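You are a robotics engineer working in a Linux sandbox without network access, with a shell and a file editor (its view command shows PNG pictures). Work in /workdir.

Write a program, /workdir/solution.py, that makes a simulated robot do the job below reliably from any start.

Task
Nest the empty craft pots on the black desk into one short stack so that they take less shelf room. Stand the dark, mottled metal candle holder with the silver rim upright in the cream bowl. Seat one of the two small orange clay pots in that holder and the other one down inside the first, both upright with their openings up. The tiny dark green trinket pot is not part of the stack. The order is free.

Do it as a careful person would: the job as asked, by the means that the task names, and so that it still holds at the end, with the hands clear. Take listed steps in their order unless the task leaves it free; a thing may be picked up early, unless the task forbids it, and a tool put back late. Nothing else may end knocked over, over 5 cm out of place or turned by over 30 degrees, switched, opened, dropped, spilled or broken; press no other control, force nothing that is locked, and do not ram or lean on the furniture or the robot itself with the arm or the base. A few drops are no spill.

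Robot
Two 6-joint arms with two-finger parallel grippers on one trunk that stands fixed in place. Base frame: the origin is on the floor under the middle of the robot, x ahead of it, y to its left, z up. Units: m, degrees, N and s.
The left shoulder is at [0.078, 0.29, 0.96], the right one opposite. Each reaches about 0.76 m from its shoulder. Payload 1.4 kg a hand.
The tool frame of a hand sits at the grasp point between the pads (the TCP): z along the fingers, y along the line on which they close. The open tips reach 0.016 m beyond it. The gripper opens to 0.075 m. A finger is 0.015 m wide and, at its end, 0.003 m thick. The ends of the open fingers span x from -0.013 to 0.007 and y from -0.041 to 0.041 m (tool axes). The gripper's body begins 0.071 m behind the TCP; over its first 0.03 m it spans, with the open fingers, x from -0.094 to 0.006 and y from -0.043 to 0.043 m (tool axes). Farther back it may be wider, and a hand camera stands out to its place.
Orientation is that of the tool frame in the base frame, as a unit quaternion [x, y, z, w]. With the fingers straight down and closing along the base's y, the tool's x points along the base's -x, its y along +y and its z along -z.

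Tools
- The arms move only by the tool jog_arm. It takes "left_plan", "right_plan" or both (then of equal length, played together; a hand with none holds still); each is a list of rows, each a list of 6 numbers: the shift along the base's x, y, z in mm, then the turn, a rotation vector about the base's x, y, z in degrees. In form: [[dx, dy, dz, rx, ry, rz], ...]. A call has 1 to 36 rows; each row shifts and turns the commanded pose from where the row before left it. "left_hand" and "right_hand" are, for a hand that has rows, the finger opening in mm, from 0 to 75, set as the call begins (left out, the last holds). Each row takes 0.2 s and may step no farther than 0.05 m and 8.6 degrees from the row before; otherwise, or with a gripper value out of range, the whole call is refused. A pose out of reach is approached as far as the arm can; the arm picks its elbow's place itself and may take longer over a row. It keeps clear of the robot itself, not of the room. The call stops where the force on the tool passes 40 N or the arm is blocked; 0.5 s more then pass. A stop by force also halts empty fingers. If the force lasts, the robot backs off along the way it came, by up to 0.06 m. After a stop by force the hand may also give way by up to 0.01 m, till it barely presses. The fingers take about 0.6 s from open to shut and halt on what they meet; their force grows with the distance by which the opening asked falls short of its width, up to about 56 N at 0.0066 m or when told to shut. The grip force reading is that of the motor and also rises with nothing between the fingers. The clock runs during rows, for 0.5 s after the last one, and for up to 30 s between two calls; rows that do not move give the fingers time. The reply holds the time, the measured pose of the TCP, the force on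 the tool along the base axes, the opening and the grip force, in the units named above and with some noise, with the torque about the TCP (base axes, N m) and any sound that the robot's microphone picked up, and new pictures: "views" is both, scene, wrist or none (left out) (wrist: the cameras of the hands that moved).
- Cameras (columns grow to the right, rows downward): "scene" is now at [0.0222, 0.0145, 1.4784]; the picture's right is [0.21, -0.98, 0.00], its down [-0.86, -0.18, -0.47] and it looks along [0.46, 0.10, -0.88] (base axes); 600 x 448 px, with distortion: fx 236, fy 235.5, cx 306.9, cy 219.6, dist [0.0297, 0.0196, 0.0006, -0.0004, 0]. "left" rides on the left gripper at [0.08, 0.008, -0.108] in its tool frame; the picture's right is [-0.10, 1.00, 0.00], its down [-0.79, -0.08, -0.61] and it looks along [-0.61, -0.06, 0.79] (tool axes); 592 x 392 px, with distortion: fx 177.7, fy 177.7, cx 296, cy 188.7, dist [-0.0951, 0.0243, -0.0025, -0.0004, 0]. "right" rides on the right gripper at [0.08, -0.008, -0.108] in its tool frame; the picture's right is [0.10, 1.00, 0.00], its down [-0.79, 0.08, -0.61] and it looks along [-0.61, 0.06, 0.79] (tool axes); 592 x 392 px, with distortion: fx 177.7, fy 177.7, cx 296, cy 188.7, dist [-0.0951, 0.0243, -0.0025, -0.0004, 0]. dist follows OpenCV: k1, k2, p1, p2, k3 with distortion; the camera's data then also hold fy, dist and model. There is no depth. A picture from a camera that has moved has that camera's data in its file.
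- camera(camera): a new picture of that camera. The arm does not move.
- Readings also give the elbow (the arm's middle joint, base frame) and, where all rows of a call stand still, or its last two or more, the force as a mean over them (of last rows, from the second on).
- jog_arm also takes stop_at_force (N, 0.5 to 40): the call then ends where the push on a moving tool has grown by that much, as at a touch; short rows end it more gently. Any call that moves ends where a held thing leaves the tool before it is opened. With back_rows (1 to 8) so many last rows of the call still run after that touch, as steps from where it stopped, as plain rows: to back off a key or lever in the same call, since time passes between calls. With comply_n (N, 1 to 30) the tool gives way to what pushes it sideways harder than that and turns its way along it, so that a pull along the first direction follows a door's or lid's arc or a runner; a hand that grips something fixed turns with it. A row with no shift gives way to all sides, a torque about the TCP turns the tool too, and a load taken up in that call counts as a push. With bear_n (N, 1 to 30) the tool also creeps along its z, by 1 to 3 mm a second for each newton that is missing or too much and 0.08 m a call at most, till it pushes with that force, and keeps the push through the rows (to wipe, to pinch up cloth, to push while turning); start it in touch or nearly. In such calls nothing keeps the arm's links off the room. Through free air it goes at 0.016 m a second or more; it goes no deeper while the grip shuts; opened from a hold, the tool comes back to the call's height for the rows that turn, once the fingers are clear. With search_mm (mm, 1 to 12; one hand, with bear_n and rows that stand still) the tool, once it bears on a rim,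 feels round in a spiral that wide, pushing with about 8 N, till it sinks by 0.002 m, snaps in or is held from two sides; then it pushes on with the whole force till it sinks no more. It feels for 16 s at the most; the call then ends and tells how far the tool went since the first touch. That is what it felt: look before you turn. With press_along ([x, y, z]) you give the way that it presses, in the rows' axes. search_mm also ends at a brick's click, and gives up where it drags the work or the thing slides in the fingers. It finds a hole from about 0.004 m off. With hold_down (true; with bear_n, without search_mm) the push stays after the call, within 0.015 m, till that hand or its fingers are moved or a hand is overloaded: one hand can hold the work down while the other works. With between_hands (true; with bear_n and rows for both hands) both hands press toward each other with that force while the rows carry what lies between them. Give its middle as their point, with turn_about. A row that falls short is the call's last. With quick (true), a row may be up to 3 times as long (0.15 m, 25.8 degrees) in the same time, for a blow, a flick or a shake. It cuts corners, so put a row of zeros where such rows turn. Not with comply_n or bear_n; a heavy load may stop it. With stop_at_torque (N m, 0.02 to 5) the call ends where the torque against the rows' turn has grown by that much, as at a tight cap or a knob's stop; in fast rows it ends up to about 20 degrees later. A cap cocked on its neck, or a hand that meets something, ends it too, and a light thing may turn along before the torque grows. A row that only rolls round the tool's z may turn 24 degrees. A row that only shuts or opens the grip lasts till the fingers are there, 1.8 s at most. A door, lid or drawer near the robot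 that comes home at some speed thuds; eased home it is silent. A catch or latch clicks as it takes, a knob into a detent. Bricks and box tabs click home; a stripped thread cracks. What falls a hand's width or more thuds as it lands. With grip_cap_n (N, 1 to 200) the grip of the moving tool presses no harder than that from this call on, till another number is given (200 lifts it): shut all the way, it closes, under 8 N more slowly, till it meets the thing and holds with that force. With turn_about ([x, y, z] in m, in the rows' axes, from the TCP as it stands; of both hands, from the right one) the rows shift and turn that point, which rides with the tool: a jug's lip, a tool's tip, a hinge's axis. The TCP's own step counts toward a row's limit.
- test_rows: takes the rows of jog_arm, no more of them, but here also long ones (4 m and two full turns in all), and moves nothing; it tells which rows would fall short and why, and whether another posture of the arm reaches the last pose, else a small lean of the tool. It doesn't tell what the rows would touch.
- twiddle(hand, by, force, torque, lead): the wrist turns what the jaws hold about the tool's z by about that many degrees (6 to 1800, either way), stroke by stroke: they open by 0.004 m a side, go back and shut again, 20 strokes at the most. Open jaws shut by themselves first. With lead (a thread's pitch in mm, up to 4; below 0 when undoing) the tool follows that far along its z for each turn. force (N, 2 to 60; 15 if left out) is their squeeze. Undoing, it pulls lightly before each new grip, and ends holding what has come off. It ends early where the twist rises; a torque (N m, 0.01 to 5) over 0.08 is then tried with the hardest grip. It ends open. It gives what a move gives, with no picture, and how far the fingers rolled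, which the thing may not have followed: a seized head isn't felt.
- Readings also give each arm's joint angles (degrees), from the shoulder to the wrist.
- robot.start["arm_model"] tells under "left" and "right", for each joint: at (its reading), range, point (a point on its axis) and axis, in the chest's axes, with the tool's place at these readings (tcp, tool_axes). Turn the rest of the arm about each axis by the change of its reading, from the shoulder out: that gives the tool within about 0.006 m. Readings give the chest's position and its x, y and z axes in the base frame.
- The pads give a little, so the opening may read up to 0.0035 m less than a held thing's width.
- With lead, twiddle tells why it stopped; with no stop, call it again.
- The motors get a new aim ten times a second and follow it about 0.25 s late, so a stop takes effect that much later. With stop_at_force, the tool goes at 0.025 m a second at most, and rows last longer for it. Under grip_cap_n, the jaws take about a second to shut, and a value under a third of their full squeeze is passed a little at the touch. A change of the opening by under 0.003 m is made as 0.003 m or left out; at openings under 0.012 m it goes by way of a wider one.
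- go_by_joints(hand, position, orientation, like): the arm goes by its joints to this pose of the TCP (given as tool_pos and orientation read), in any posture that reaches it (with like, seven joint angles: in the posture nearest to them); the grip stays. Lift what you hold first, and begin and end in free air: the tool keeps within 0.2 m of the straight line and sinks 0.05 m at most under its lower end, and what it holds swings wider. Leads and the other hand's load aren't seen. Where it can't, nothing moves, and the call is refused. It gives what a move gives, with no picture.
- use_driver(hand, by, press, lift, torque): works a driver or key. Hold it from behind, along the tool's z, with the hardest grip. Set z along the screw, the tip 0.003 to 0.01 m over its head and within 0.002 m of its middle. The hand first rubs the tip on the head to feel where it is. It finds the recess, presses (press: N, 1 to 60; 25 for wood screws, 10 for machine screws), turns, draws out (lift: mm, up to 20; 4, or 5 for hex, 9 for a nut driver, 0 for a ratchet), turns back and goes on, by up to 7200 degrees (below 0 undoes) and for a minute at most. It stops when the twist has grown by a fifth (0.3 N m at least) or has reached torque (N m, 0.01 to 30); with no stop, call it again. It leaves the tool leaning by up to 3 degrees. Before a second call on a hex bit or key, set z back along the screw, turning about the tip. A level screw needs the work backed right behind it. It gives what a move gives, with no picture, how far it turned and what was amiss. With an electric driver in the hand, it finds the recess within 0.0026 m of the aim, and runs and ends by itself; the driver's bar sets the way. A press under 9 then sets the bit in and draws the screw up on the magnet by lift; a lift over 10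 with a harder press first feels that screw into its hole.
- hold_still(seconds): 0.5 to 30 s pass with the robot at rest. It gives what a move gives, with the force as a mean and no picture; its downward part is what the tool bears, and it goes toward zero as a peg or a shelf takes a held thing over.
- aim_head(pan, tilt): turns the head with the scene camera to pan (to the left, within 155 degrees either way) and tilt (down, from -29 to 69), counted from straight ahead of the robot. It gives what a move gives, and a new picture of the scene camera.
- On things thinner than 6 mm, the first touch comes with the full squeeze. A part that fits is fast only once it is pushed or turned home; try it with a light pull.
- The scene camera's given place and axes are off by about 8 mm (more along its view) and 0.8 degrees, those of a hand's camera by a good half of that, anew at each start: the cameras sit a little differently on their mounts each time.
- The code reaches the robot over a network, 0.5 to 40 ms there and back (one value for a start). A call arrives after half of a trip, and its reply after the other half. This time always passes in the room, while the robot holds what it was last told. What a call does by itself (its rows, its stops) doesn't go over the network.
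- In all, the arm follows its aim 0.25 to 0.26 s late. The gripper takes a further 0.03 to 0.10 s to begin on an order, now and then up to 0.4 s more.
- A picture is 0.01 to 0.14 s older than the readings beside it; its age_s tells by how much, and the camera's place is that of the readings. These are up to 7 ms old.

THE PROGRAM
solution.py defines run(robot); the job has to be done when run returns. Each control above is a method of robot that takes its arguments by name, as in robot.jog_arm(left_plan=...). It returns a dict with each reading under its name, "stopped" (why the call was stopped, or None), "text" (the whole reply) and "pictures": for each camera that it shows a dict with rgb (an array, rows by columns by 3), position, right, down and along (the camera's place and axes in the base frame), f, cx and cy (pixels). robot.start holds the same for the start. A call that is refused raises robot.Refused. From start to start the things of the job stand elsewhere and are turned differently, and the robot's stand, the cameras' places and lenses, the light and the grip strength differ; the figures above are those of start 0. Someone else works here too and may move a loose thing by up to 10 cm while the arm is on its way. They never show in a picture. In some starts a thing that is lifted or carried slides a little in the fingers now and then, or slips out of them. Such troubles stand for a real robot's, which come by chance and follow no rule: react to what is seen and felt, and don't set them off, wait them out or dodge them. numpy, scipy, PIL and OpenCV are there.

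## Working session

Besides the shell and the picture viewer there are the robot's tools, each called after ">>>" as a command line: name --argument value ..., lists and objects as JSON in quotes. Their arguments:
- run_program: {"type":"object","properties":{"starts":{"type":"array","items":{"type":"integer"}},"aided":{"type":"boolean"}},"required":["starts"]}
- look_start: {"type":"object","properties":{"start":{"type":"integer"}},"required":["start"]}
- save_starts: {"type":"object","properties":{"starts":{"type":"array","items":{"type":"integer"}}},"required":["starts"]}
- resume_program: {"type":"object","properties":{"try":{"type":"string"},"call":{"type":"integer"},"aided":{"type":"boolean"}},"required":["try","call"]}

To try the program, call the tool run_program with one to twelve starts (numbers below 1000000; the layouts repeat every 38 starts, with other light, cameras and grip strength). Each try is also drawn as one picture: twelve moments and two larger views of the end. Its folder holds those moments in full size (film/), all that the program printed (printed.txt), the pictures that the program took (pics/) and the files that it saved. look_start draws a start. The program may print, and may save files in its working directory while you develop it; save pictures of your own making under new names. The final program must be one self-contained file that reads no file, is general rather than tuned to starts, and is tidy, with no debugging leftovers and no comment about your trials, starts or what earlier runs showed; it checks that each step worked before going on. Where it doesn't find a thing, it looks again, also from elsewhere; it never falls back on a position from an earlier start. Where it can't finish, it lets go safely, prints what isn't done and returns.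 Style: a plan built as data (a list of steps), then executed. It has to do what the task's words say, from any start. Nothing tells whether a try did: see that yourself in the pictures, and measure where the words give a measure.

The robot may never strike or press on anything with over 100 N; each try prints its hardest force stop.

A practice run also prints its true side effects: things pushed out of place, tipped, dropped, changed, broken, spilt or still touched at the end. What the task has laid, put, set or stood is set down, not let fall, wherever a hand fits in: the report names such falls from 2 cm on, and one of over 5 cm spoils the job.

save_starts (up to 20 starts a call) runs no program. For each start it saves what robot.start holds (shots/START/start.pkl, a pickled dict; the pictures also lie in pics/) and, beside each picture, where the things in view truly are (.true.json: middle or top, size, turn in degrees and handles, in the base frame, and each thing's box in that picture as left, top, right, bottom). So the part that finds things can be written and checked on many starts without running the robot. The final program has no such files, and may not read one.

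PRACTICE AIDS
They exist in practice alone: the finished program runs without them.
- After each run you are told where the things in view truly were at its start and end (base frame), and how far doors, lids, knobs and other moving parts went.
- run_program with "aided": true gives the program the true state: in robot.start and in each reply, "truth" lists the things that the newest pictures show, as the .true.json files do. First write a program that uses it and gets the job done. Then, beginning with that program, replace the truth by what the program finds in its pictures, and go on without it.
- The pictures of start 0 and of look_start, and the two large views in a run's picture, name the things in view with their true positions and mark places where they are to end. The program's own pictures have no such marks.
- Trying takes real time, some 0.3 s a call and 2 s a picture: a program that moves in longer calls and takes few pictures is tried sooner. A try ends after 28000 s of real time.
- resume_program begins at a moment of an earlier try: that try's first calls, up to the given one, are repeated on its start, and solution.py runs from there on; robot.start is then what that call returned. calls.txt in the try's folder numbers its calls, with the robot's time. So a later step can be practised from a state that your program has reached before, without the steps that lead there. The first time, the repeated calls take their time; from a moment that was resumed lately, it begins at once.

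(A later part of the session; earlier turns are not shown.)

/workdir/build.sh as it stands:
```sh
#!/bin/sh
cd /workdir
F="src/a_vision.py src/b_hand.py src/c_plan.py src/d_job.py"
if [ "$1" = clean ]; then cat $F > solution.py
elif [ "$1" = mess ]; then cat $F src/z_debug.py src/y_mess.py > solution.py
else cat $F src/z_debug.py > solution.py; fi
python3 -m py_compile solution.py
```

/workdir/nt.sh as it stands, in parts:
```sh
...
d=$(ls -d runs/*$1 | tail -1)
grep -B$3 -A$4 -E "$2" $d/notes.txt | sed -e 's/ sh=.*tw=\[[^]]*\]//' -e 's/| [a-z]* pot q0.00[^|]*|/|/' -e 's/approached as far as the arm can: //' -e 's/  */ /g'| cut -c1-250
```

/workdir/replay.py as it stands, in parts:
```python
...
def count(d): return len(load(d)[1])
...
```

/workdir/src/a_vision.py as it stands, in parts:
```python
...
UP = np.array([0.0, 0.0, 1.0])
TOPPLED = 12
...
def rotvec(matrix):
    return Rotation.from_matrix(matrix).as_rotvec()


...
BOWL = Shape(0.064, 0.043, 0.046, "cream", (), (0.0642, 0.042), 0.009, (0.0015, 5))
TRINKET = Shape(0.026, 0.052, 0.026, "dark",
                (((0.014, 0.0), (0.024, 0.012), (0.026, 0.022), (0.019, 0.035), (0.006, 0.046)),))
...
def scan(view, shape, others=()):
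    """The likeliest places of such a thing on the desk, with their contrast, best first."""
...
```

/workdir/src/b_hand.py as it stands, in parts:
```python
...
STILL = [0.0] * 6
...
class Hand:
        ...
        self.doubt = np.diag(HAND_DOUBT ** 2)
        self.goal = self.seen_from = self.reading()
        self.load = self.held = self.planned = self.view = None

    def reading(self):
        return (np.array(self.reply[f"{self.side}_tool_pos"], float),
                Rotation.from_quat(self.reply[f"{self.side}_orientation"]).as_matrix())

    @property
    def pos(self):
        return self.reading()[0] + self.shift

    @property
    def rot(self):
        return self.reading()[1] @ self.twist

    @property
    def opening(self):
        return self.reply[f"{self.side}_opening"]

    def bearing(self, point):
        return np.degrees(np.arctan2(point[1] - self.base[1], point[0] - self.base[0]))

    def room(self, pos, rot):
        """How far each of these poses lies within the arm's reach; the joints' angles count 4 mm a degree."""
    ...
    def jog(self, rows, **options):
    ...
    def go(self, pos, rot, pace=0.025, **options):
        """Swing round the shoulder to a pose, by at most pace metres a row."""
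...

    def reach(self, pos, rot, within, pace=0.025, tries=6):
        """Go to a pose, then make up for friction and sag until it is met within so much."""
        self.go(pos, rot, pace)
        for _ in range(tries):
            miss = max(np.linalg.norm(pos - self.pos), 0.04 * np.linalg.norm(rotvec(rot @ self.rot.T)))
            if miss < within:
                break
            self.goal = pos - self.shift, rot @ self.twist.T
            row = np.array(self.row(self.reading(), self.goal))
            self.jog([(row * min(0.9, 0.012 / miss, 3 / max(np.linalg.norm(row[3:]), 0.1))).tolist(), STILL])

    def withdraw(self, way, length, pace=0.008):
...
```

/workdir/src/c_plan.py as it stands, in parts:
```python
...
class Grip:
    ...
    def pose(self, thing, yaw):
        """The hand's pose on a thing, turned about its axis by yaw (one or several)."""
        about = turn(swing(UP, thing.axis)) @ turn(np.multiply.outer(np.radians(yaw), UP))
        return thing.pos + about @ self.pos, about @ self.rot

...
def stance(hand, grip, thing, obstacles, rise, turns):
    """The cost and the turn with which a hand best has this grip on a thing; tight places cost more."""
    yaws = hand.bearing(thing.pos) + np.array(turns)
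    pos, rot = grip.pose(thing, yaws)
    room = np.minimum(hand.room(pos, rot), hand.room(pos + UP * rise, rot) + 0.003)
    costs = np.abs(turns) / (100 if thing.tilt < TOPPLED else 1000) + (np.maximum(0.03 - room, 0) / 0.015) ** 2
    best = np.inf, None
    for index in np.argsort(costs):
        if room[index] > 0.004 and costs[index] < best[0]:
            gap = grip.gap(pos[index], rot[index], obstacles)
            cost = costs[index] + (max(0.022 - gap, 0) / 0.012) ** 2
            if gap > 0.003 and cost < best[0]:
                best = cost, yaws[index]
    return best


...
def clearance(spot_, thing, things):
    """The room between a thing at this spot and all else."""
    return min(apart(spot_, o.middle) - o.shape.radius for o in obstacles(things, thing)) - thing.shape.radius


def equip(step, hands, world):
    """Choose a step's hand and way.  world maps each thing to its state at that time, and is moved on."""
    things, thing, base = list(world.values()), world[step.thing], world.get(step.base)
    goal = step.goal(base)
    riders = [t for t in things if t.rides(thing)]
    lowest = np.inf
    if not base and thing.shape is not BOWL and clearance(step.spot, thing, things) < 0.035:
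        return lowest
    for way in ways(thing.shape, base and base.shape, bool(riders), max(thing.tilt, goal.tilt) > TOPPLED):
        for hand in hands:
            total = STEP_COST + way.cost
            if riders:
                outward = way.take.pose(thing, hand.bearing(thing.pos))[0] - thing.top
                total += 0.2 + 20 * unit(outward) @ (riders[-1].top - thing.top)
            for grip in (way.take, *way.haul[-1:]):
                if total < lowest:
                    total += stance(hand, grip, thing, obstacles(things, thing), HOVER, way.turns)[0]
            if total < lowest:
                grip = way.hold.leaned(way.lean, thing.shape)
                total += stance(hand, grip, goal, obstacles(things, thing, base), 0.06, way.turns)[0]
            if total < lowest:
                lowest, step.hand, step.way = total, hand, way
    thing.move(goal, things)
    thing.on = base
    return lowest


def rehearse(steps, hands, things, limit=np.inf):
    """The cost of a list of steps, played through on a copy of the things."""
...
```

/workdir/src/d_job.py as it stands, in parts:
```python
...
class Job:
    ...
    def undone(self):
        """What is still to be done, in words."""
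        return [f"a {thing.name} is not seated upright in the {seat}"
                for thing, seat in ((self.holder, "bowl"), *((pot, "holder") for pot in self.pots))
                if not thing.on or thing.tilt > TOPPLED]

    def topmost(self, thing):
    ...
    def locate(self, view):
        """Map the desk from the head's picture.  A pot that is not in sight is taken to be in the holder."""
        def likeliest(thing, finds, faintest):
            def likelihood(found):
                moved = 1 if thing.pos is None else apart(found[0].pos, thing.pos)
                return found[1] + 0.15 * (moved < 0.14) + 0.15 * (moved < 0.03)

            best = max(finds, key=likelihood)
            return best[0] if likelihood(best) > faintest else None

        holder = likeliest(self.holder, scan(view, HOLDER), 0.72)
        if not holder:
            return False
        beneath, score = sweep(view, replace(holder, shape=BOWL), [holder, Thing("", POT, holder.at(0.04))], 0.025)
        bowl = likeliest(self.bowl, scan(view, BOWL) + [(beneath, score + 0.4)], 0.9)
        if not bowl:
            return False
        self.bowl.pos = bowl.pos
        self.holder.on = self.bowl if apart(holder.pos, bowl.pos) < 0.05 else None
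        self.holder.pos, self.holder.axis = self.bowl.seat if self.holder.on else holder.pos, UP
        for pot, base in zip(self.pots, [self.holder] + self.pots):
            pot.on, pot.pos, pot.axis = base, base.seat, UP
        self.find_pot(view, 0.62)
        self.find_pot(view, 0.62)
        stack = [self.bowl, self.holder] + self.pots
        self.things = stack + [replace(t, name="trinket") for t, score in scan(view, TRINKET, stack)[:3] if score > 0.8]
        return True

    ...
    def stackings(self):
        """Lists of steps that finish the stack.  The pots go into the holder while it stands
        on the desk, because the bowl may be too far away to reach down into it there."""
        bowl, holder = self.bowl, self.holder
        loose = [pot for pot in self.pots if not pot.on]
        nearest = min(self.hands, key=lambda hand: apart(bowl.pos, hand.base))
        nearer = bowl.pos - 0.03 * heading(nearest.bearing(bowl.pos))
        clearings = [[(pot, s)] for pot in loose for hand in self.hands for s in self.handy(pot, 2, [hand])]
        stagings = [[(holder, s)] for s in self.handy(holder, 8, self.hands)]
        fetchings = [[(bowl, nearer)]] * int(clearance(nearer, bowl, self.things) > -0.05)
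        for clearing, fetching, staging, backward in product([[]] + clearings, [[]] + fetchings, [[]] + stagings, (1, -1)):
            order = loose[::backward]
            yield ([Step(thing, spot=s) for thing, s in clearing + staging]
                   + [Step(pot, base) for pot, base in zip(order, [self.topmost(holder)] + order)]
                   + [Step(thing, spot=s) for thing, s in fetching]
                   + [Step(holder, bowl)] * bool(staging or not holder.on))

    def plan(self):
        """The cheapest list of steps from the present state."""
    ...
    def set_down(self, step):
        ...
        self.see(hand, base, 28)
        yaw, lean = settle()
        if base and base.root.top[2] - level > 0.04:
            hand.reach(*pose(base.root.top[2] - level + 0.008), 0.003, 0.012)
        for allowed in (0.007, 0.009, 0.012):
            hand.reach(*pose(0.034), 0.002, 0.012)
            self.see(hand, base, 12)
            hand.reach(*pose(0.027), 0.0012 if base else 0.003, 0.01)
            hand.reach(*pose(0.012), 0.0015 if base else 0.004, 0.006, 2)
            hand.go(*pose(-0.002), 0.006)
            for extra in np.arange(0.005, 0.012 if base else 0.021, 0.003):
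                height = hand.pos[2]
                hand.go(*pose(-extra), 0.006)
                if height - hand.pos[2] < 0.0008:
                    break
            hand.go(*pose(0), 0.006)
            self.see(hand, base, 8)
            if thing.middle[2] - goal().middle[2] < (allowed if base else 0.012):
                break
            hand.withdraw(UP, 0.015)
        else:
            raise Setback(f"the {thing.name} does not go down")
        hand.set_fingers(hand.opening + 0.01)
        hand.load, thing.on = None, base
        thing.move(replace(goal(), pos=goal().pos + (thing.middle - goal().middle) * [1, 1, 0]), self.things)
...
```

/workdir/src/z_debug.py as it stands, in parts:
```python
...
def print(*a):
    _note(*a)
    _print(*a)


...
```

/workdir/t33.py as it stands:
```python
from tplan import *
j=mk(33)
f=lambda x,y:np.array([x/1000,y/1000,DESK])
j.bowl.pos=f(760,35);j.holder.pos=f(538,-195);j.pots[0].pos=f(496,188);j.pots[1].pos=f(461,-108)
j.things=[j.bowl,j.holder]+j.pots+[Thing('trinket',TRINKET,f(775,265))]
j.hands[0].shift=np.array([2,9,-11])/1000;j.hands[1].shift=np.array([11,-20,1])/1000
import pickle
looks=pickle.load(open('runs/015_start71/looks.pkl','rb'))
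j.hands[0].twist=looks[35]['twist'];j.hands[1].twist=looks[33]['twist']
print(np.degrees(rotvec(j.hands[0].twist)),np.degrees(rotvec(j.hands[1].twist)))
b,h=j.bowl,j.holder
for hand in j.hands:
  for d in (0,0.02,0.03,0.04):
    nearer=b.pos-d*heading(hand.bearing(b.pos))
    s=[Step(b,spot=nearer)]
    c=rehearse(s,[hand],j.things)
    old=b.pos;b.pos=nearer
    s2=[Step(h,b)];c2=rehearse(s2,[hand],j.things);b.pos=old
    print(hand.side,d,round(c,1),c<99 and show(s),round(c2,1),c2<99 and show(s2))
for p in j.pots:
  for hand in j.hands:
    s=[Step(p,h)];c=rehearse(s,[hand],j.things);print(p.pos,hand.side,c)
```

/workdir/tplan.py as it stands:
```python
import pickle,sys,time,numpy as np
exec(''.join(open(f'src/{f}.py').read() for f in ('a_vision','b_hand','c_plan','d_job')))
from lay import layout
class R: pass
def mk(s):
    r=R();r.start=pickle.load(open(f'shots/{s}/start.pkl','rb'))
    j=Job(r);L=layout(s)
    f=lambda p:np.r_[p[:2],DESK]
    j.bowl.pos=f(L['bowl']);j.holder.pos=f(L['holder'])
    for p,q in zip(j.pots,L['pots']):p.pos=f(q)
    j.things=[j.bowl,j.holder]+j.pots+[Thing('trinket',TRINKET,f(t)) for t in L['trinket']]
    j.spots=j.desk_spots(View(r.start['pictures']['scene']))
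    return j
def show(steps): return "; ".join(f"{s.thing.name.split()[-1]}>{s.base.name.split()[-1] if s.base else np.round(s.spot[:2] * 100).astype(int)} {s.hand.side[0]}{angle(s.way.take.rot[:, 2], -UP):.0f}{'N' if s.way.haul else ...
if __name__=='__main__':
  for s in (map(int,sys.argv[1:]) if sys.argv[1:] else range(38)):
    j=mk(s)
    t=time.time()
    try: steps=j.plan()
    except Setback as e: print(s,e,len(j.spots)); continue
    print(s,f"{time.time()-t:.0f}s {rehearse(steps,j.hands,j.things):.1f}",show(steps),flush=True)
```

```bash
cd /workdir && mkdir -p old/v12 && cp src/*.py old/v12/ && python3 - <<'E'
import re
def sub(f,a,b):
    s=open(f).read(); assert s.count(a)==1,(f,a,s.count(a)); open(f,'w').write(s.replace(a,b))
H,P,J='src/b_hand.py','src/c_plan.py','src/d_job.py'
sub(H,'''    def bearing(self, point):''','''    @property
    def support(self):
        """The upward force on the tool, with the joints' friction in it."""
        return self.reply[f"{self.side}_ft_force"][2]

    def bearing(self, point):''')
sub(H,'''    def reach(self, pos, rot, within, pace=0.025, tries=6):
        """Go to a pose, then make up for friction and sag until it is met within so much."""
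        self.go(pos, rot, pace)
        for _ in range(tries):
            miss = max(np.linalg.norm(pos - self.pos), 0.04 * np.linalg.norm(rotvec(rot @ self.rot.T)))
            if miss < within:
                break
            self.goal = pos - self.shift, rot @ self.twist.T
            row = np.array(self.row(self.reading(), self.goal))
            self.jog([(row * min(0.9, 0.012 / miss, 3 / max(np.linalg.norm(row[3:]), 0.1))).tolist(), STILL])
''','''    def reach(self, pos, rot, within, pace=0.025, tries=6, borne=np.inf):
        """Go to a pose, then make up for friction and sag until it is met within so much or the hand is borne."""
        self.go(pos, rot, pace)
        for _ in range(tries):
            miss = max(np.linalg.norm(pos - self.pos), 0.04 * np.linalg.norm(rotvec(rot @ self.rot.T)))
            if miss < within or self.support > borne:
                break
            self.goal = pos - self.shift, rot @ self.twist.T
            row = np.array(self.row(self.reading(), self.goal))
            self.jog([(row * min(0.9, 0.012 / miss, 3 / max(np.linalg.norm(row[3:]), 0.1))).tolist(), STILL])

    def lower(self, pos, rot, within, deepest):
        """Go down to a pose, and on past it until the load rests; then ease the push."""
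        borne, depth = self.support + 5, -0.012
        self.reach(pos - UP * depth, rot, within, 0.006, 2, borne)
        while self.support < borne and depth < deepest:
            height, depth = self.pos[2], depth + (0.007 if depth < 0 else 0.003)
            self.go(pos - UP * depth, rot, 0.006)
            if depth > 0.004 and height - self.pos[2] < 0.0008:
                break
        self.go(pos - UP * min(depth - 0.005, 0), rot, 0.006)
''')
sub(J,'''            hand.reach(*pose(0.012), 0.0015 if base else 0.004, 0.006, 2)
            hand.go(*pose(-0.002), 0.006)
            for extra in np.arange(0.005, 0.012 if base else 0.021, 0.003):
                height = hand.pos[2]
                hand.go(*pose(-extra), 0.006)
                if height - hand.pos[2] < 0.0008:
                    break
            hand.go(*pose(0), 0.006)
''','''            hand.lower(*pose(0), *((0.0015, 0.01) if base else (0.004, 0.019)))
''')
sub(P,'''    costs = np.abs(turns) / (100 if thing.tilt < TOPPLED else 1000) + (np.maximum(0.03 - room, 0) / 0.015) ** 2
    best = np.inf, None
    for index in np.argsort(costs):
        if room[index] > 0.004 and costs[index] < best[0]:''','''    costs = (np.abs(turns) / (100 if thing.tilt < TOPPLED else 1000)
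             + (np.maximum(0.03 - room, 0) / 0.015) ** 2 + 6 * (room < 0.004))
    best = np.inf, None
    for index in np.argsort(costs):
        if room[index] > -0.012 and costs[index] < best[0]:''')
sub(P,'''is done by hand''' if False else '''    """The cost and the turn with which a hand best has this grip on a thing; tight places cost more."""''',
'''    """The cost and the turn with which a hand best has this grip on a thing.  Tight places cost more,
    and most of all a pose that is in reach only if the map errs on the far side."""''')
sub(P,'''    if not base and thing.shape is not BOWL and clearance(step.spot, thing, things) < 0.035:''',
'''    if not base and clearance(step.spot, thing, things) < (0.003 if thing.shape is BOWL else 0.035):''')
sub(J,'''        fetchings = [[(bowl, nearer)]] * int(clearance(nearer, bowl, self.things) > -0.05)
        for clearing, fetching, staging, backward in product([[]] + clearings, [[]] + fetchings, [[]] + stagings, (1, -1)):''',
'''        fetchings = [[(bowl, nearer)]] * (not holder.on)
        for clearing, fetching, staging, backward in product([[]] + clearings, [[]] + fetchings, [[]] + stagings, (1, -1)):''')
sub(J,'''        self.things = stack + [replace(t, name="trinket") for t, score in scan(view, TRINKET, stack)[:3] if score > 0.8]''',
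'''        self.things = stack + [replace(t, name="trinket") for t, score in scan(view, TRINKET, stack)[:3]
                               if score > 0.8 and clearance(t.pos, t, stack) > 0]''')
E
export OMP_NUM_THREADS=1 OPENBLAS_NUM_THREADS=1; python3 t33.py; cat >> t33.py <<'E'
t=time.time();s=j.plan();print(time.time()-t,rehearse(s,j.hands,j.things),show(s))
E
python3 t33.py | tail -1; python3 tplan.py 3 12 19 10 35 33
```

```text
[0.99915826 0.09672457 1.3131611 ] [-1.42003275  4.54921728 -0.4346019 ]
left 0 inf False inf False
left 0.02 inf False 15.0 holder>bowl l62
left 0.03 14.9 bowl>[73  5] l52N 7.0 holder>bowl l62
left 0.04 6.4 bowl>[72  5] l52N 5.9 holder>bowl l62
right 0 inf False inf False
right 0.02 inf False 16.1 holder>bowl r62
right 0.03 inf False 13.1 holder>bowl r62
right 0.04 inf False 4.9 holder>bowl r62
[0.496 0.188 0.74 ] left inf
[0.496 0.188 0.74 ] right 16.49734246523213
[ 0.461 -0.108  0.74 ] left inf
[ 0.461 -0.108  0.74 ] right 1.5337359433569346
22.888602256774902 23.568085013445067 pot>holder r12; pot>pot r47; bowl>[73  5] l52N; holder>bowl l62
3 14s 12.9 pot>[44  2] r32; holder>[38 12] r62N; pot>holder l12; pot>pot l37; holder>bowl r57
12 17s 12.8 pot>[38 24] r42; holder>[40  2] r57N; pot>holder l12; pot>pot r42; holder>bowl l57
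19 17s 11.9 holder>[38  0] r57N; pot>holder l22; pot>pot r32; holder>bowl l57
10 18s 12.8 holder>[38  0] r57N; pot>holder l27; pot>pot l47; holder>bowl l62
35 13s 11.3 holder>[56 28] l57N; pot>holder l22; pot>pot l32; holder>bowl l62
33 22s 13.0 pot>holder r12; pot>pot r52; bowl>[72  6] l47N; holder>bowl l62
```

```bash
cd /workdir && python3 - <<'E'
def sub(f,a,b):
    s=open(f).read(); assert s.count(a)==1,(f,a,s.count(a)); open(f,'w').write(s.replace(a,b))
J='src/d_job.py'
sub(J,'''        fetchings = [[(bowl, nearer)]] * (not holder.on)
''','''        fetchings = [[(bowl, nearer)]]
''')
sub(J,'''        return [f"a {thing.name} is not seated upright in the {seat}"
                for thing, seat in ((self.holder, "bowl"), *((pot, "holder") for pot in self.pots))
                if not thing.on or thing.tilt > TOPPLED]
''','''        holder, *pots = (bool(not t.on or t.tilt > TOPPLED) for t in [self.holder] + self.pots)
        return (["the holder is not upright in the bowl"] * holder
                + ["the first pot is not upright in the holder"] * all(pots)
                + ["the second pot is not upright in the first"] * any(pots))
''')
E
./build.sh
```

```text
(no output)
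```

>>> run_program --starts '[51,71,37,79,80,90,95,107,109,73,86,94]' --aided true

```text
start 51: the program ran to its end; ended at 449 s after 263 calls; force stops 0; side effects: none; picture: runs/016_start51/film.png
truly, at the start (base frame, m): votive holder middle [0.718, -0.04, 0.771], turned -153.0 degrees; sorting bowl middle [0.598, 0.324, 0.762], turned 139.0 degrees; small clay pot middle [0.423, -0.011, 0.763], turned 6.0 degrees; small clay pot middle [0.389, 0.309, 0.763], turned 50.0 degrees; trinket pot lid middle [0.459, 0.432, 0.781], turned -45.0 degrees; trinket pot middle [0.459, 0.432, 0.757], turned -45.0 degrees
truly, at the end (base frame, m): votive holder middle [0.598, 0.323, 0.78], turned -61.0 degrees; sorting bowl middle [0.598, 0.324, 0.762], turned 139.0 degrees; small clay pot middle [0.596, 0.316, 0.776], turned 71.0 degrees; small clay pot middle [0.596, 0.317, 0.803], turned 84.0 degrees; trinket pot lid middle [0.459, 0.432, 0.781], turned -45.0 degrees; trinket pot middle [0.459, 0.432, 0.757], turned -45.0 degrees
plan 7s: holder>[38 10] r52N; pot>holder l12; pot>pot l12; holder>bowl l27
  !! call 38 t=71.5 ['stopped in row 1 (right hand): the held thing left the tool; the commanded pose is now the measured one']
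Setback: stopped in row 1 (right hand): the held thing left the tool; the commanded pose is now the measured one
tumble0 6s pot q1.10 tilt 0 yaw 0 [435.   3. 764.] truth ([0.423, -0.011, 0.763], 0)
tumble1 6s pot q1.10 tilt 0 yaw 0 [381. 338. 764.] truth ([0.389, 0.309, 0.763], 0)
plan 5s: holder>[38 10] r42N; pot>holder l12; pot>pot r17; holder>bowl l27
Setback: the holder is not where it was
tumble2 6s pot q1.09 tilt 0 yaw 0 [562. 169. 764.] truth ([0.549, 0.153, 0.763], 0)
tumble3 5s pot q1.10 tilt 0 yaw 0 [436.   2. 764.] truth ([0.423, -0.011, 0.763], 0)
plan 3s: pot>holder l12; pot>pot l22; holder>bowl l22
Done: both pots are nested in the holder, and the holder stands in the bowl.
end tilts [('holder', 2), ('g bowl', 0), ('ay pot', 2), ('ay pot', 3)]

start 71: the program ran to its end; ended at 317 s after 204 calls; force stops 0; side effects: none; picture: runs/016_start71/film.png
truly, at the start (base frame, m): votive holder middle [0.525, -0.183, 0.771], turned -71.0 degrees; sorting bowl middle [0.75, 0.047, 0.762], turned 115.0 degrees; small clay pot middle [0.453, -0.009, 0.763], turned -152.0 degrees; small clay pot middle [0.485, 0.197, 0.763], turned 105.0 degrees
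truly, at the end (base frame, m): votive holder middle [0.723, 0.062, 0.78], turned -32.0 degrees; sorting bowl middle [0.724, 0.06, 0.762], turned 106.0 degrees; small clay pot middle [0.731, 0.061, 0.775], turned -118.0 degrees; small clay pot middle [0.732, 0.059, 0.802], turned 111.0 degrees
plan 26s: pot>holder r17; pot>pot r52; bowl>[73  5] l52N; holder>bowl l62
Setback: the holder is not seen in its place
plan 1s: 
Done: both pots are nested in the holder, and the holder stands in the bowl.
end tilts [('holder', 5), ('g bowl', 0), ('ay pot', 5), ('ay pot', 5)]

start 37: the program ran to its end; ended at 357 s after 210 calls; force stops 0; side effects: none; picture: runs/016_start37/film.png
truly, at the start (base frame, m): votive holder middle [0.608, -0.201, 0.771], turned -3.0 degrees; sorting bowl middle [0.709, 0.04, 0.762], turned -1.0 degrees; small clay pot middle [0.47, -0.219, 0.763], turned -101.0 degrees; small clay pot middle [0.566, 0.074, 0.763], turned 32.0 degrees
truly, at the end (base frame, m): votive holder middle [0.71, 0.041, 0.78], turned 51.0 degrees; sorting bowl middle [0.709, 0.04, 0.762], turned -1.0 degrees; small clay pot middle [0.72, 0.044, 0.776], turned -69.0 degrees; small clay pot middle [0.719, 0.043, 0.804], turned 15.0 degrees
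plan 9s: holder>[44  0] r32; pot>holder r12; pot>pot l32; holder>bowl l62
Setback: the holder is not where it was
tumble0 5s pot q1.10 tilt 0 yaw 0 [ 482. -217.  764.] truth ([0.47, -0.219, 0.763], 0)
tumble1 6s pot q1.10 tilt 0 yaw 0 [585.  79. 764.] truth ([0.566, 0.074, 0.763], 0)
plan 10s: holder>[44  0] r32; pot>holder r12; pot>pot l27; holder>bowl l57
Setback: the stack is not in order
plan 1s: 
Done: both pots are nested in the holder, and the holder stands in the bowl.
end tilts [('holder', 2), ('g bowl', 0), ('ay pot', 2), ('ay pot', 2)]

start 79: the program ran to its end; ended at 323 s after 223 calls; force stops 0; side effects: none; picture: runs/016_start79/film.png
truly, at the start (base frame, m): votive holder middle [0.82, -0.186, 0.771], turned -154.0 degrees; sorting bowl middle [0.684, -0.001, 0.762], turned 141.0 degrees; small clay pot middle [0.605, -0.156, 0.763], turned -22.0 degrees; small clay pot middle [0.637, 0.136, 0.763], turned -99.0 degrees
truly, at the end (base frame, m): votive holder middle [0.684, -0.001, 0.78], turned -120.0 degrees; sorting bowl middle [0.684, -0.001, 0.762], turned 141.0 degrees; small clay pot middle [0.684, 0.006, 0.776], turned -14.0 degrees; small clay pot middle [0.684, 0.006, 0.802], turned -117.0 degrees
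plan 16s: holder>[44  0] r57N; pot>holder r27; pot>pot l37; holder>bowl l52
Done: both pots are nested in the holder, and the holder stands in the bowl.
end tilts [('holder', 1), ('g bowl', 0), ('ay pot', 1), ('ay pot', 1)]

start 80: the program ran to its end; ended at 275 s after 183 calls; force stops 0; side effects: none; picture: runs/016_start80/film.png
truly, at the start (base frame, m): votive holder middle [0.728, -0.128, 0.771], turned -119.0 degrees; sorting bowl middle [0.755, 0.174, 0.762], turned 138.0 degrees; small clay pot middle [0.564, 0.061, 0.763], turned 118.0 degrees; small clay pot middle [0.44, 0.178, 0.763], turned -24.0 degrees; trinket pot lid middle [0.546, 0.405, 0.781], turned -45.0 degrees; trinket pot middle [0.546, 0.405, 0.757], turned -45.0 degrees
truly, at the end (base frame, m): votive holder middle [0.757, 0.175, 0.78], turned -64.0 degrees; sorting bowl middle [0.755, 0.174, 0.762], turned 138.0 degrees; small clay pot middle [0.752, 0.17, 0.802], turned 140.0 degrees; small clay pot middle [0.755, 0.171, 0.775], turned 4.0 degrees; trinket pot lid middle [0.546, 0.405, 0.781], turned -45.0 degrees; trinket pot middle [0.546, 0.405, 0.757], turned -45.0 degrees
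plan 13s: holder>[38  2] r62; pot>holder l12; pot>pot l32; holder>bowl l62
Done: both pots are nested in the holder, and the holder stands in the bowl.
end tilts [('holder', 7), ('g bowl', 0), ('ay pot', 7), ('ay pot', 7)]

start 90: the program ran to its end; ended at 212 s after 141 calls; force stops 0; side effects: none; picture: runs/016_start90/film.png
truly, at the start (base frame, m): votive holder middle [0.508, -0.208, 0.771], turned 158.0 degrees; sorting bowl middle [0.729, 0.081, 0.762], turned 176.0 degrees; small clay pot middle [0.572, -0.053, 0.763], turned -119.0 degrees; small clay pot middle [0.69, 0.229, 0.763], turned 128.0 degrees
truly, at the end (base frame, m): votive holder middle [0.731, 0.081, 0.78], turned -164.0 degrees; sorting bowl middle [0.729, 0.081, 0.762], turned 176.0 degrees; small clay pot middle [0.735, 0.077, 0.776], turned -98.0 degrees; small clay pot middle [0.733, 0.077, 0.803], turned 125.0 degrees
plan 10s: pot>holder r32; pot>pot l57; holder>bowl l62
Done: both pots are nested in the holder, and the holder stands in the bowl.
end tilts [('holder', 4), ('g bowl', 0), ('ay pot', 4), ('ay pot', 4)]

start 95: the program ran to its end; ended at 318 s after 205 calls; force stops 0; side effects: none; picture: runs/016_start95/film.png
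truly, at the start (base frame, m): votive holder middle [0.806, -0.137, 0.771], turned 166.0 degrees; sorting bowl middle [0.743, 0.191, 0.762], turned 172.0 degrees; small clay pot middle [0.582, -0.067, 0.763], turned 158.0 degrees; small clay pot middle [0.547, 0.057, 0.763], turned 115.0 degrees; trinket pot lid middle [0.568, 0.357, 0.781], turned -45.0 degrees; trinket pot middle [0.568, 0.357, 0.757], turned -45.0 degrees
truly, at the end (base frame, m): votive holder middle [0.745, 0.19, 0.78], turned -138.0 degrees; sorting bowl middle [0.743, 0.191, 0.762], turned 172.0 degrees; small clay pot middle [0.744, 0.197, 0.802], turned -158.0 degrees; small clay pot middle [0.748, 0.196, 0.776], turned 134.0 degrees; trinket pot lid middle [0.568, 0.357, 0.781], turned -45.0 degrees; trinket pot middle [0.568, 0.357, 0.757], turned -45.0 degrees
plan 17s: holder>[38  0] r57N; pot>holder l22; pot>pot r32; holder>bowl l57
Done: both pots are nested in the holder, and the holder stands in the bowl.
end tilts [('holder', 7), ('g bowl', 0), ('ay pot', 9), ('ay pot', 7)]

start 107: the program ran to its end; ended at 322 s after 214 calls; force stops 0; side effects: none; picture: runs/016_start107/film.png
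truly, at the start (base frame, m): votive holder middle [0.667, -0.193, 0.771], turned -131.0 degrees; sorting bowl middle [0.699, 0.005, 0.762], turned 18.0 degrees; small clay pot middle [0.52, 0.019, 0.763], turned -30.0 degrees; small clay pot middle [0.466, 0.207, 0.763], turned 146.0 degrees; trinket pot lid middle [0.512, 0.3, 0.781], turned -45.0 degrees; trinket pot middle [0.512, 0.3, 0.757], turned -45.0 degrees
truly, at the end (base frame, m): votive holder middle [0.701, 0.005, 0.78], turned -98.0 degrees; sorting bowl middle [0.699, 0.005, 0.762], turned 18.0 degrees; small clay pot middle [0.71, 0.007, 0.803], turned -17.0 degrees; small clay pot middle [0.711, 0.007, 0.777], turned 165.0 degrees; trinket pot lid middle [0.512, 0.3, 0.781], turned -45.0 degrees; trinket pot middle [0.512, 0.3, 0.757], turned -45.0 degrees
plan 9s: holder>[38  0] r42; pot>holder l12; pot>pot l27; holder>bowl l62
  !! call 157 t=229.4 ['stopped in row 7 (left hand): the held thing left the tool; the commanded pose is now the measured one']
Setback: stopped in row 7 (left hand): the held thing left the tool; the commanded pose is now the measured one
plan 2s: holder>bowl l62
Done: both pots are nested in the holder, and the holder stands in the bowl.
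end tilts [('holder', 4), ('g bowl', 0), ('ay pot', 4), ('ay pot', 4)]

start 109: the program ran to its end; ended at 207 s after 133 calls; force stops 0; side effects: none; picture: runs/016_start109/film.png
truly, at the start (base frame, m): votive holder middle [0.525, -0.183, 0.771], turned -71.0 degrees; sorting bowl middle [0.75, 0.047, 0.762], turned 115.0 degrees; small clay pot middle [0.453, -0.009, 0.763], turned -152.0 degrees; small clay pot middle [0.485, 0.197, 0.763], turned 105.0 degrees
truly, at the end (base frame, m): votive holder middle [0.751, 0.047, 0.78], turned -33.0 degrees; sorting bowl middle [0.75, 0.047, 0.762], turned 115.0 degrees; small clay pot middle [0.753, 0.046, 0.776], turned -131.0 degrees; small clay pot middle [0.752, 0.045, 0.802], turned 106.0 degrees
plan 9s: pot>holder r12; pot>pot r47; holder>bowl l62
Done: both pots are nested in the holder, and the holder stands in the bowl.
end tilts [('holder', 3), ('g bowl', 0), ('ay pot', 3), ('ay pot', 3)]

start 73: the program ran to its end; ended at 472 s after 282 calls; force stops 0; side effects: bead bowl was pushed out of place; picture: runs/016_start73/film.png
truly, at the start (base frame, m): votive holder middle [0.656, -0.152, 0.771], turned 53.0 degrees; sorting bowl middle [0.71, 0.034, 0.762], turned 124.0 degrees; small clay pot middle [0.535, 0.085, 0.763], turned 136.0 degrees; small clay pot middle [0.628, 0.185, 0.763], turned 162.0 degrees
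truly, at the end (base frame, m): votive holder middle [0.568, -0.257, 0.771], turned 40.0 degrees; sorting bowl middle [0.776, 0.006, 0.762], turned 124.0 degrees; small clay pot middle [0.571, -0.262, 0.767], turned 80.0 degrees; small clay pot middle [0.571, -0.262, 0.794], turned 124.0 degrees
plan 14s: holder>[58 -4] r42; pot>holder r37; pot>pot l42; holder>bowl l62
Setback: the holder cannot be reached
plan 2s: holder>[ 58 -26] r37; bowl>[73 -2] r52N; holder>bowl r62
Setback: the fingers do not get round the bowl
Setback: no arm can get at everything
Setback: no arm can get at everything
Setback: no arm can get at everything
Setback: no arm can get at everything
Setback: no arm can get at everything
Setback: no arm can get at everything
Setback: no arm can get at everything
Setback: no arm can get at everything
Not done: the holder is not upright in the bowl
end tilts [('holder', 0), ('g bowl', 0), ('ay pot', 0), ('ay pot', 0)]

start 86: the program ran to its end; ended at 760 s after 224 calls; force stops 0; side effects: votive tipped; picture: runs/016_start86/film.png
truly, at the start (base frame, m): votive holder middle [0.767, -0.022, 0.771], turned 58.0 degrees; sorting bowl middle [0.753, 0.193, 0.762], turned 138.0 degrees; small clay pot middle [0.636, 0.021, 0.763], turned 133.0 degrees; small clay pot middle [0.617, 0.223, 0.763], turned -125.0 degrees
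truly, at the end (base frame, m): votive holder middle [0.852, -0.012, 0.781], turned 102.0 degrees; sorting bowl middle [0.753, 0.193, 0.762], turned 138.0 degrees; small clay pot middle [0.63, -0.035, 0.763], turned 133.0 degrees; small clay pot middle [0.617, 0.223, 0.763], turned -125.0 degrees; trinket pot lid middle [0.617, 0.405, 0.781], turned -45.0 degrees; trinket pot middle [0.617, 0.405, 0.757], turned -45.0 degrees
8 tilt 90 yaw -167 [855.  -3. 782.] truth ([0.852, -0.012, 0.781], 90)
tumble3 7s pot q1.08 tilt 0 yaw 0 [638.  23. 764.] truth ([0.636, 0.021, 0.763], 0)
tumble4 6s pot q1.09 tilt 0 yaw 0 [624. 229. 764.] truth ([0.617, 0.223, 0.763], 0)
Setback: no arm can get at everything
tumble5 6s pot q1.08 tilt 0 yaw 0 [642.  23. 764.] truth ([0.636, 0.021, 0.763], 0)
tumble6 6s pot q1.06 tilt 0 yaw 0 [621. 226. 764.] truth ([0.617, 0.223, 0.763], 0)
Setback: no arm can get at everything
tumble7 5s holder q0.85 tilt 90 yaw -175 [847. -17. 782.] truth ([0.852, -0.012, 0.781], 90)
tumble8 7s pot q1.04 tilt 0 yaw 0 [622. 241. 764.] truth ([0.617, 0.223, 0.763], 0)
tumble9 4s pot q1.09 tilt 0 yaw 0 [628. -27. 764.] truth ([0.63, -0.035, 0.763], 0)
Setback: no arm can get at everything
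tumble10 5s holder q0.91 tilt 90 yaw -168 [851.  -6. 782.] truth ([0.852, -0.012, 0.781], 90)
tumble11 6s pot q1.08 tilt 0 yaw 0 [619. 232. 764.] truth ([0.617, 0.223, 0.763], 0)
tumble12 6s pot q1.06 tilt 0 yaw 0 [634. -28. 764.] truth ([0.63, -0.035, 0.763], 0)
Setback: no arm can get at everything
tumble13 5s holder q0.90 tilt 90 yaw -176 [855.  -4. 782.] truth ([0.852, -0.012, 0.781], 90)
tumble14 6s pot q1.06 tilt 0 yaw 0 [623. 243. 764.] truth ([0.617, 0.223, 0.763], 0)
tumble15 5s pot q1.06 tilt 0 yaw 0 [633. -24. 764.] truth ([0.63, -0.035, 0.763], 0)
Setback: no arm can get at everything
tumble16 4s holder q0.92 tilt 90 yaw -167 [851.  -6. 782.] truth ([0.852, -0.012, 0.781], 90)
tumble17 7s pot q1.06 tilt 0 yaw 0 [620. 233. 764.] truth ([0.617, 0.223, 0.763], 0)
tumble18 6s pot q1.08 tilt 0 yaw 0 [636. -26. 764.] truth ([0.63, -0.035, 0.763], 0)
Setback: no arm can get at everything
tumble19 4s holder q0.90 tilt 90 yaw -167 [850.  -6. 782.] truth ([0.852, -0.012, 0.781], 90)
tumble20 6s pot q1.07 tilt 0 yaw 0 [616. 230. 764.] truth ([0.617, 0.223, 0.763], 0)
tumble21 6s pot q1.09 tilt 0 yaw 0 [636. -29. 764.] truth ([0.63, -0.035, 0.763], 0)
Setback: no arm can get at everything
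tumble22 4s holder q0.89 tilt 90 yaw -167 [852.  -4. 782.] truth ([0.852, -0.012, 0.781], 90)
tumble23 6s pot q1.07 tilt 0 yaw 0 [615. 229. 764.] truth ([0.617, 0.223, 0.763], 0)
tumble24 5s pot q1.09 tilt 0 yaw 0 [636. -29. 764.] truth ([0.63, -0.035, 0.763], 0)
Setback: no arm can get at everything
Not done: the holder is not upright in the bowl; the first pot is not upright in the holder; the second pot is not upright in the first
end tilts [('holder', 90), ('g bowl', 0), ('ay pot', 0), ('ay pot', 0)]

start 94: the program ran to its end; ended at 296 s after 189 calls; force stops 0; side effects: none; picture: runs/016_start94/film.png
truly, at the start (base frame, m): votive holder middle [0.78, -0.193, 0.771], turned -55.0 degrees; sorting bowl middle [0.676, 0.145, 0.762], turned 44.0 degrees; small clay pot middle [0.605, -0.068, 0.763], turned -28.0 degrees; small clay pot middle [0.527, 0.009, 0.763], turned 67.0 degrees; trinket pot lid middle [0.571, 0.25, 0.781], turned -45.0 degrees; trinket pot middle [0.571, 0.25, 0.757], turned -45.0 degrees
truly, at the end (base frame, m): votive holder middle [0.676, 0.145, 0.78], turned 11.0 degrees; sorting bowl middle [0.676, 0.145, 0.762], turned 44.0 degrees; small clay pot middle [0.677, 0.14, 0.802], turned 23.0 degrees; small clay pot middle [0.677, 0.14, 0.776], turned 99.0 degrees
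plan 14s: holder>[38  4] r57N; pot>holder l27; pot>pot r42; holder>bowl l52
Done: both pots are nested in the holder, and the holder stands in the bowl.
end tilts [('holder', 1), ('g bowl', 0), ('ay pot', 1), ('ay pot', 1)]
```

```bash
cd /workdir && cat runs/016_start73/notes.txt | sed -e 's/ tw=\[[^]]*\]//' -e 's/approached as far as the arm can: //' -e 's/  */ /g' | cut -c1-220 | sed -n '1,4p;26,75p'
```

```text
calibrate left 0.96 [ 4. -0.2 4.5]
calibrate right 0.27 [ 7.8 -1.8 -3.8]
calibrate right 0.18 [ 8.5 -2. -5.2]
calibrate right 0.78 [ 7.5 -1.8 -4. ]
== pot pot left [-3. 0. 43.]
L17 c101 l z=0.892 o=74.7 miss=[ 3 -2 -3] sh=[-5 5 6] | pot q1.00 [633 185 0] 0d e[5 0 0] 0d n2
L18 c104 l z=0.833 o=74.7 miss=[0 0 0] sh=[-4 5 6] | pot q1.00 [631 186 0] 0d e[3 1 0] 0d n1
L19 c113 l z=0.783 o=74.7 miss=[0 0 0] sh=[-4 6 6] | pot q0.92 [634 186 0] 0d e[6 1 0] 0d n2
L20 c119 l z=0.861 o=45.6 miss=[0 0 1] sh=[-23 18 4] | pot* q1.00 [614 199 79] 2d e[-14 17 0] 0d n2
L21 c121 l z=0.875 o=45.6 miss=[ -2 -2 -14] sh=[-22 18 1] | holder q0.93 [554 -17 0] 0d e[-20 13 0] 0d | pot* q1.00 [592 -37 93] 5d e[-15 12 -2] 2d | pot q1.00 [561 -20 4] 1d e[-22 15 1] 0d n4
L22 c123 l z=0.846 o=45.6 miss=[0 0 1] sh=[-23 16 2] | holder q0.92 [555 -15 0] 0d e[-19 15 0] 0d | pot* q0.94 [558 -23 64] 2d e[-16 12 -1] 3d | pot q0.93 [561 -19 4] 1d e[-21 16 1] 0d n4
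L23 c133 l z=0.810 o=45.6 miss=[-1 1 1] sh=[-20 16 2] | holder q0.70 [558 -17 0] 0d e[-16 13 0] 0d | pot* q1.00 [567 -21 29] 1d e[-14 10 -2] 2d | pot q0.00 [564 -21 4] 1d e[-16 9 0] 1d n3
L24 c137 l z=0.879 o=55.6 miss=[0 0 7] sh=[-24 16 3] | holder q0.90 [556 -18 0] 0d e[-20 13 0] 0d | pot q0.97 [562 -19 29] 1d e[-20 12 -2] 1d | pot q0.00 [562 -19 4] 1d e[-19 12 1] 0d n3
== holder bowl left [ -1. -39. 57.]
Setback: the holder cannot be reached
L25 c141 r z=0.893 o=19.9 miss=[ 2 -1 -9] sh=[ 7 -8 2] | holder q0.87 [586 -35 0] 0d e[10 -4 0] 0d | pot q0.00 [588 -36 3] 0d e[ 7 -5 0] 0d | pot q1.00 [588 -36 32] 1d e[ 6 -5 2] 1d n3
L26 c142 r z=0.893 o=19.9 miss=[ 2 -1 -9] sh=[ 7 -8 2] | holder q0.89 [586 -35 0] 0d e[10 -4 0] 0d | pot q0.00 [587 -36 3] 0d e[ 6 -5 0] 0d | pot q1.00 [587 -36 33] 1d e[ 6 -5 2] 1d n3
map [('bowl', 756, -5, 0, None), ('holder', 586, -35, 0, None), ('pot', 587, -36, 0, 'holder'), ('pot', 587, -36, 1, 'pot'), ('trinket', 825, 250, 0, None)]
plan 2s: holder>[ 58 -26] r37; bowl>[73 -2] r52N; holder>bowl r62
== holder None right [-1. 39. 58.]
L27 c145 r z=0.907 o=13.9 miss=[ 1 -1 -9] sh=[ 6 -8 2] | holder q0.91 [586 -35 0] 0d e[10 -4 0] 0d | pot q0.00 [588 -35 3] 0d e[ 7 -4 0] 0d | pot q1.00 [588 -35 33] 1d e[ 6 -4 2] 1d n3
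L28 c148 r z=0.847 o=13.9 miss=[ 0 -1 -1] sh=[ 7 -8 0] | holder q0.85 [588 -36 0] 0d e[12 -5 0] 0d | pot q0.00 [589 -35 3] 0d e[ 8 -4 0] 0d | pot q1.00 [589 -35 32] 1d e[ 8 -4 1] 1d n3
L29 c154 r z=0.797 o=13.9 miss=[ 0 -1 0] sh=[ 7 -8 0] | holder q0.73 [588 -34 0] 0d e[12 -3 0] 0d | pot q0.00 [589 -36 3] 0d e[ 6 -4 0] 0d | pot q0.91 [589 -36 30] 1d e[ 6 -4 0] 1d n2
L30 c162 r z=0.859 o=6.2 miss=[1 1 3] sh=[ 7 -8 0] | holder* q0.80 [589 -34 64] 1d e[12 -4 1] 1d n1
L31 c164 r z=0.869 o=6.2 miss=[ 0 -4 -6] sh=[10 -3 1] | holder* q0.86 [ 584 -251 73] 1d e[16 -3 -1] 1d n2
L32 c168 r z=0.832 o=6.2 miss=[-1 0 -1] sh=[10 -3 3] | holder* q0.86 [ 581 -260 37] 0d e[16 -2 0] 2d n2
L33 c175 r z=0.798 o=6.2 miss=[-3 0 -1] sh=[11 -3 4] | holder* q0.71 [ 584 -259 2] 1d e[16 -2 0] 3d n2
L34 c178 r z=0.865 o=16.3 miss=[-3 0 7] sh=[11 -3 2] | holder q0.85 [ 583 -260 0] 0d e[15 -3 0] 0d | pot q0.00 [ 585 -263 4] 0d e[14 -1 0] 0d | pot q1.00 [ 585 -263 30] 1d e[14 -2 0] 0d n3
== bowl None right [-63. -1. 38.]
L35 c180 r z=0.886 o=40.3 miss=[-6 3 -9] sh=[ 8 -3 1] | bowl q0.97 [757 -4 0] 0d e[ 8 -2 -1] 0d n1
L36 c187 r z=0.826 o=40.3 miss=[1 0 2] sh=[10 -4 1] | bowl q0.84 [755 -4 0] 0d e[ 6 -2 -1] 0d n1
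L37 c193 r z=0.775 o=40.3 miss=[ 0 -1 2] sh=[ 8 -5 1] | bowl q0.98 [761 0 0] 0d e[12 2 -1] 0d n1
L38 c197 r z=0.827 o=40.3 miss=[1 2 0] sh=[ 9 -4 -1] | bowl q1.00 [759 -2 0] 0d e[10 0 -1] 0d n1
L39 c208 r z=0.772 o=40.4 miss=[2 0 7] sh=[ 6 -5 -1] | bowl q1.00 [768 0 0] 0d e[ 9 0 -1] 0d n1
L40 c220 r z=0.824 o=40.3 miss=[1 0 4] sh=[ 7 -4 -1] | bowl q1.00 [764 -2 0] 0d e[ 9 -1 -1] 0d n1
L41 c231 r z=0.776 o=40.6 miss=[-1 1 2] sh=[ 4 -6 -1] | bowl q1.00 [779 4 0] 0d e[ 3 -2 -1] 0d n1
Setback: the fingers do not get round the bowl
L42 c242 r z=0.900 o=20.3 miss=[ 0 0 -17] sh=[13 -2 2] | holder q0.83 [ 580 -258 0] 0d e[12 -1 0] 0d | pot q0.00 [ 581 -261 3] 0d e[10 1 0] 0d | pot q1.00 [ 581 -261 31] 2d e[10 1 0] 0d n3
L43 c243 r z=0.901 o=20.3 miss=[ 0 0 -17] sh=[13 -1 3] | holder q0.84 [ 581 -257 0] 0d e[13 0 0] 0d | pot q0.00 [ 581 -261 3] 0d e[10 1 0] 0d | pot q1.00 [ 581 -261 31] 2d e[10 1 1] 0d n3
map [('bowl', 783, 3, 0, None), ('holder', 581, -257, 0, None), ('pot', 581, -261, 0, 'holder'), ('pot', 581, -261, 2, 'pot'), ('trinket', 825, 250, 0, None)]
Setback: no arm can get at everything
L44 c247 r z=0.898 o=20.3 miss=[ -1 -2 -18] sh=[14 -1 3] | holder q0.89 [ 582 -258 0] 0d e[14 -1 0] 0d | pot q0.00 [ 582 -260 3] 0d e[11 2 0] 0d | pot q1.00 [ 582 -260 30] 2d e[11 1 0] 0d n3
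L45 c248 r z=0.898 o=20.3 miss=[ -1 -2 -18] sh=[14 -1 3] | holder q0.89 [ 582 -258 0] 0d e[14 -1 0] 0d | pot q0.00 [ 581 -260 3] 0d e[10 2 0] 0d | pot q1.00 [ 581 -260 31] 2d e[11 1 0] 0d n3
map [('bowl', 783, 3, 0, None), ('holder', 582, -258, 0, None), ('pot', 581, -260, 0, 'holder'), ('pot', 581, -260, 2, 'pot'), ('trinket', 825, 250, 0, None)]
Setback: no arm can get at everything
L46 c252 r z=0.896 o=20.3 miss=[ -2 -2 -16] sh=[14 -1 3] | holder q0.89 [ 582 -258 0] 0d e[14 -1 0] 0d | pot q0.00 [ 582 -260 3] 0d e[11 2 0] 0d | pot q1.00 [ 582 -260 30] 2d e[12 1 0] 0d n3
L47 c253 r z=0.896 o=20.3 miss=[ -2 -2 -16] sh=[15 -1 3] | holder q0.90 [ 583 -257 0] 0d e[15 0 0] 0d | pot q0.00 [ 582 -260 3] 0d e[11 2 0] 0d | pot q1.00 [ 582 -260 31] 2d e[12 2 0] 0d n3
map [('bowl', 783, 2, 0, None), ('holder', 583, -257, 0, None), ('pot', 582, -260, 0, 'holder'), ('pot', 582, -260, 2, 'pot'), ('trinket', 825, 250, 0, None)]
Setback: no arm can get at everything
L48 c257 r z=0.896 o=20.3 miss=[ -1 0 -16] sh=[15 0 3] | holder q0.88 [ 583 -257 0] 0d e[15 0 0] 0d | pot q0.00 [ 583 -259 3] 0d e[12 3 0] 0d | pot q1.00 [ 583 -259 30] 1d e[13 2 0] 0d n3
L49 c258 r z=0.896 o=20.3 miss=[ -1 0 -16] sh=[15 0 3] | holder q0.90 [ 583 -257 0] 0d e[15 0 0] 0d | pot q0.00 [ 583 -259 3] 0d e[12 3 0] 0d | pot q1.00 [ 583 -259 31] 2d e[12 2 0] 0d n3
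map [('bowl', 783, 3, 0, None), ('holder', 583, -257, 0, None), ('pot', 583, -259, 0, 'holder'), ('pot', 583, -259, 2, 'pot'), ('trinket', 825, 250, 0, None)]
Setback: no arm can get at everything
L50 c262 r z=0.897 o=20.3 miss=[ -2 -2 -17] sh=[15 -1 3] | holder q0.88 [ 583 -257 0] 0d e[15 0 0] 0d | pot q0.00 [ 583 -259 3] 0d e[12 3 0] 0d | pot q1.00 [ 583 -259 30] 2d e[13 2 0] 0d n3
```

```bash
cd /workdir && cat runs/016_start86/notes.txt | sed -e 's/approached as far as the arm can: //' -e 's/  */ /g' | cut -c1-220 | head -30
```

```text
calibrate left 0.93 [0.2 0.5 0.2]
calibrate right 0.90 [-2.5 -2.3 -1.5]
map [('bowl', 750, 200, 0, None), ('holder', 775, -15, 0, None), ('pot', 615, 225, 0, None), ('pot', 640, 25, 0, None), ('trinket', 605, 410, 0, None)]
plan 15s: holder>[38 2] r62N; pot>holder l27; pot>pot l47; holder>bowl l62
== holder None right [-50. 1. 47.]
L00 c15 r z=0.900 o=59.5 miss=[ 1 2 -2] sh=[-4 3 11] tw=[-2.8 -0.9 -2.5] | holder q0.93 [778 -18 0] 0d e[11 4 0] 0d n1
L01 c20 r z=0.835 o=59.5 miss=[0 0 1] sh=[-3 5 9] tw=[-2.5 -1.1 -3. ] | holder q0.88 [778 -21 0] 0d e[10 1 0] 0d n1
L02 c25 r z=0.782 o=59.5 miss=[0 1 2] sh=[-3 5 6] tw=[-2.8 -1.2 -3.2] | holder q0.97 [777 -20 0] 0d e[9 2 0] 0d n1
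Setback: the fingers did not shut on the holder
L03 c40 r z=0.896 o=20.1 miss=[ 0 1 -11] sh=[ 1 6 11] tw=[ 0.5 -2.6 -3.1] | holder q1.00 [770 -24 0] 0d e[12 10 0] 0d n4
L04 c41 r z=0.896 o=20.1 miss=[ 0 0 -11] sh=[ 0 7 11] tw=[ 0.6 -2.6 -3.1] | holder q1.00 [770 -24 0] 0d e[12 10 0] 0d n4
L05 c44 l z=0.887 o=20.1 miss=[-1 -3 -3] sh=[ 2 15 4] tw=[ 2. -0.3 0.2] n2
L06 c46 l z=0.866 o=20.1 miss=[ 1 -2 7] sh=[ 2 17 -4] tw=[ 2.5 0.2 -0.2] n2
tumble0 8s pot q1.04 tilt 0 yaw 0 [619. 233. 764.] truth ([0.617, 0.223, 0.763], 0)
L07 c48 l z=0.882 o=20.1 miss=[ 0 -4 -3] sh=[ 3 19 -5] tw=[ 0.6 -2.9 1.1] n1
L08 c50 l z=0.889 o=20.1 miss=[ 0 -1 -6] sh=[ 0 18 -2] tw=[ 2.2 -0.5 0.2] n2
tumble1 6s pot q1.09 tilt 0 yaw 0 [641. 31. 764.] truth ([0.636, 0.021, 0.763], 0)
map [('bowl', 752, 203, 0, None), ('holder', 771, -24, 0, None), ('pot', 616, 227, 0, None), ('pot', 640, 23, 0, None), ('trinket', 605, 410, 0, None)]
plan 16s: holder>[38 2] r62N; pot>holder l27; pot>pot l52; holder>bowl l62
== holder None right [-50. 1. 47.]
L09 c53 r z=0.898 o=60.5 miss=[ -1 2 -10] sh=[ 0 8 12] tw=[-2.5 -1.9 -2.6] | holder q0.92 [774 -28 0] 0d e[16 6 0] 0d n1
L10 c57 r z=0.836 o=60.5 miss=[-1 0 -1] sh=[1 8 9] tw=[-2.2 -1.9 -2.6] | holder q0.92 [772 -27 0] 0d e[14 7 0] 0d n1
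L11 c63 r z=0.783 o=60.5 miss=[0 0 2] sh=[2 8 7] tw=[-2.5 -2.2 -3.2] | holder q0.90 [771 -29 0] 0d e[13 5 0] 0d n1
Setback: the fingers did not shut on the holder
L12 c78 r z=0.899 o=20.5 miss=[ -1 2 -15] sh=[ 5 5 11] tw=[-0.2 -2.1 -3.8] | holder q0.00 [800 -10 0] 0d e[-52 2 -10] 90d n3
L13 c79 r z=0.899 o=20.5 miss=[ -1 2 -15] sh=[ 5 5 11] tw=[-0.1 -2. -3.8] | holder q0.00 [800 -10 0] 0d e[-52 2 -10] 90d n3
L14 c81 r z=0.881 o=20.5 miss=[-2 1 -1] sh=[-2 6 11] tw=[-0.8 -1.9 -2.7] n3
L15 c83 r z=0.892 o=20.5 miss=[ -2 -1 -13] sh=[ 8 4 10] tw=[ 0.5 -0.9 -4.3] n3
tumble2 6s holder q0.88 tilt 90 yaw -167 [855. -3. 782.] truth ([0.852, -0.012, 0.781], 90)
L16 c86 l z=0.888 o=20.1 miss=[ 3 -5 -4] sh=[-8 16 1] tw=[ 0.5 -2.1 -1.2] n1
```

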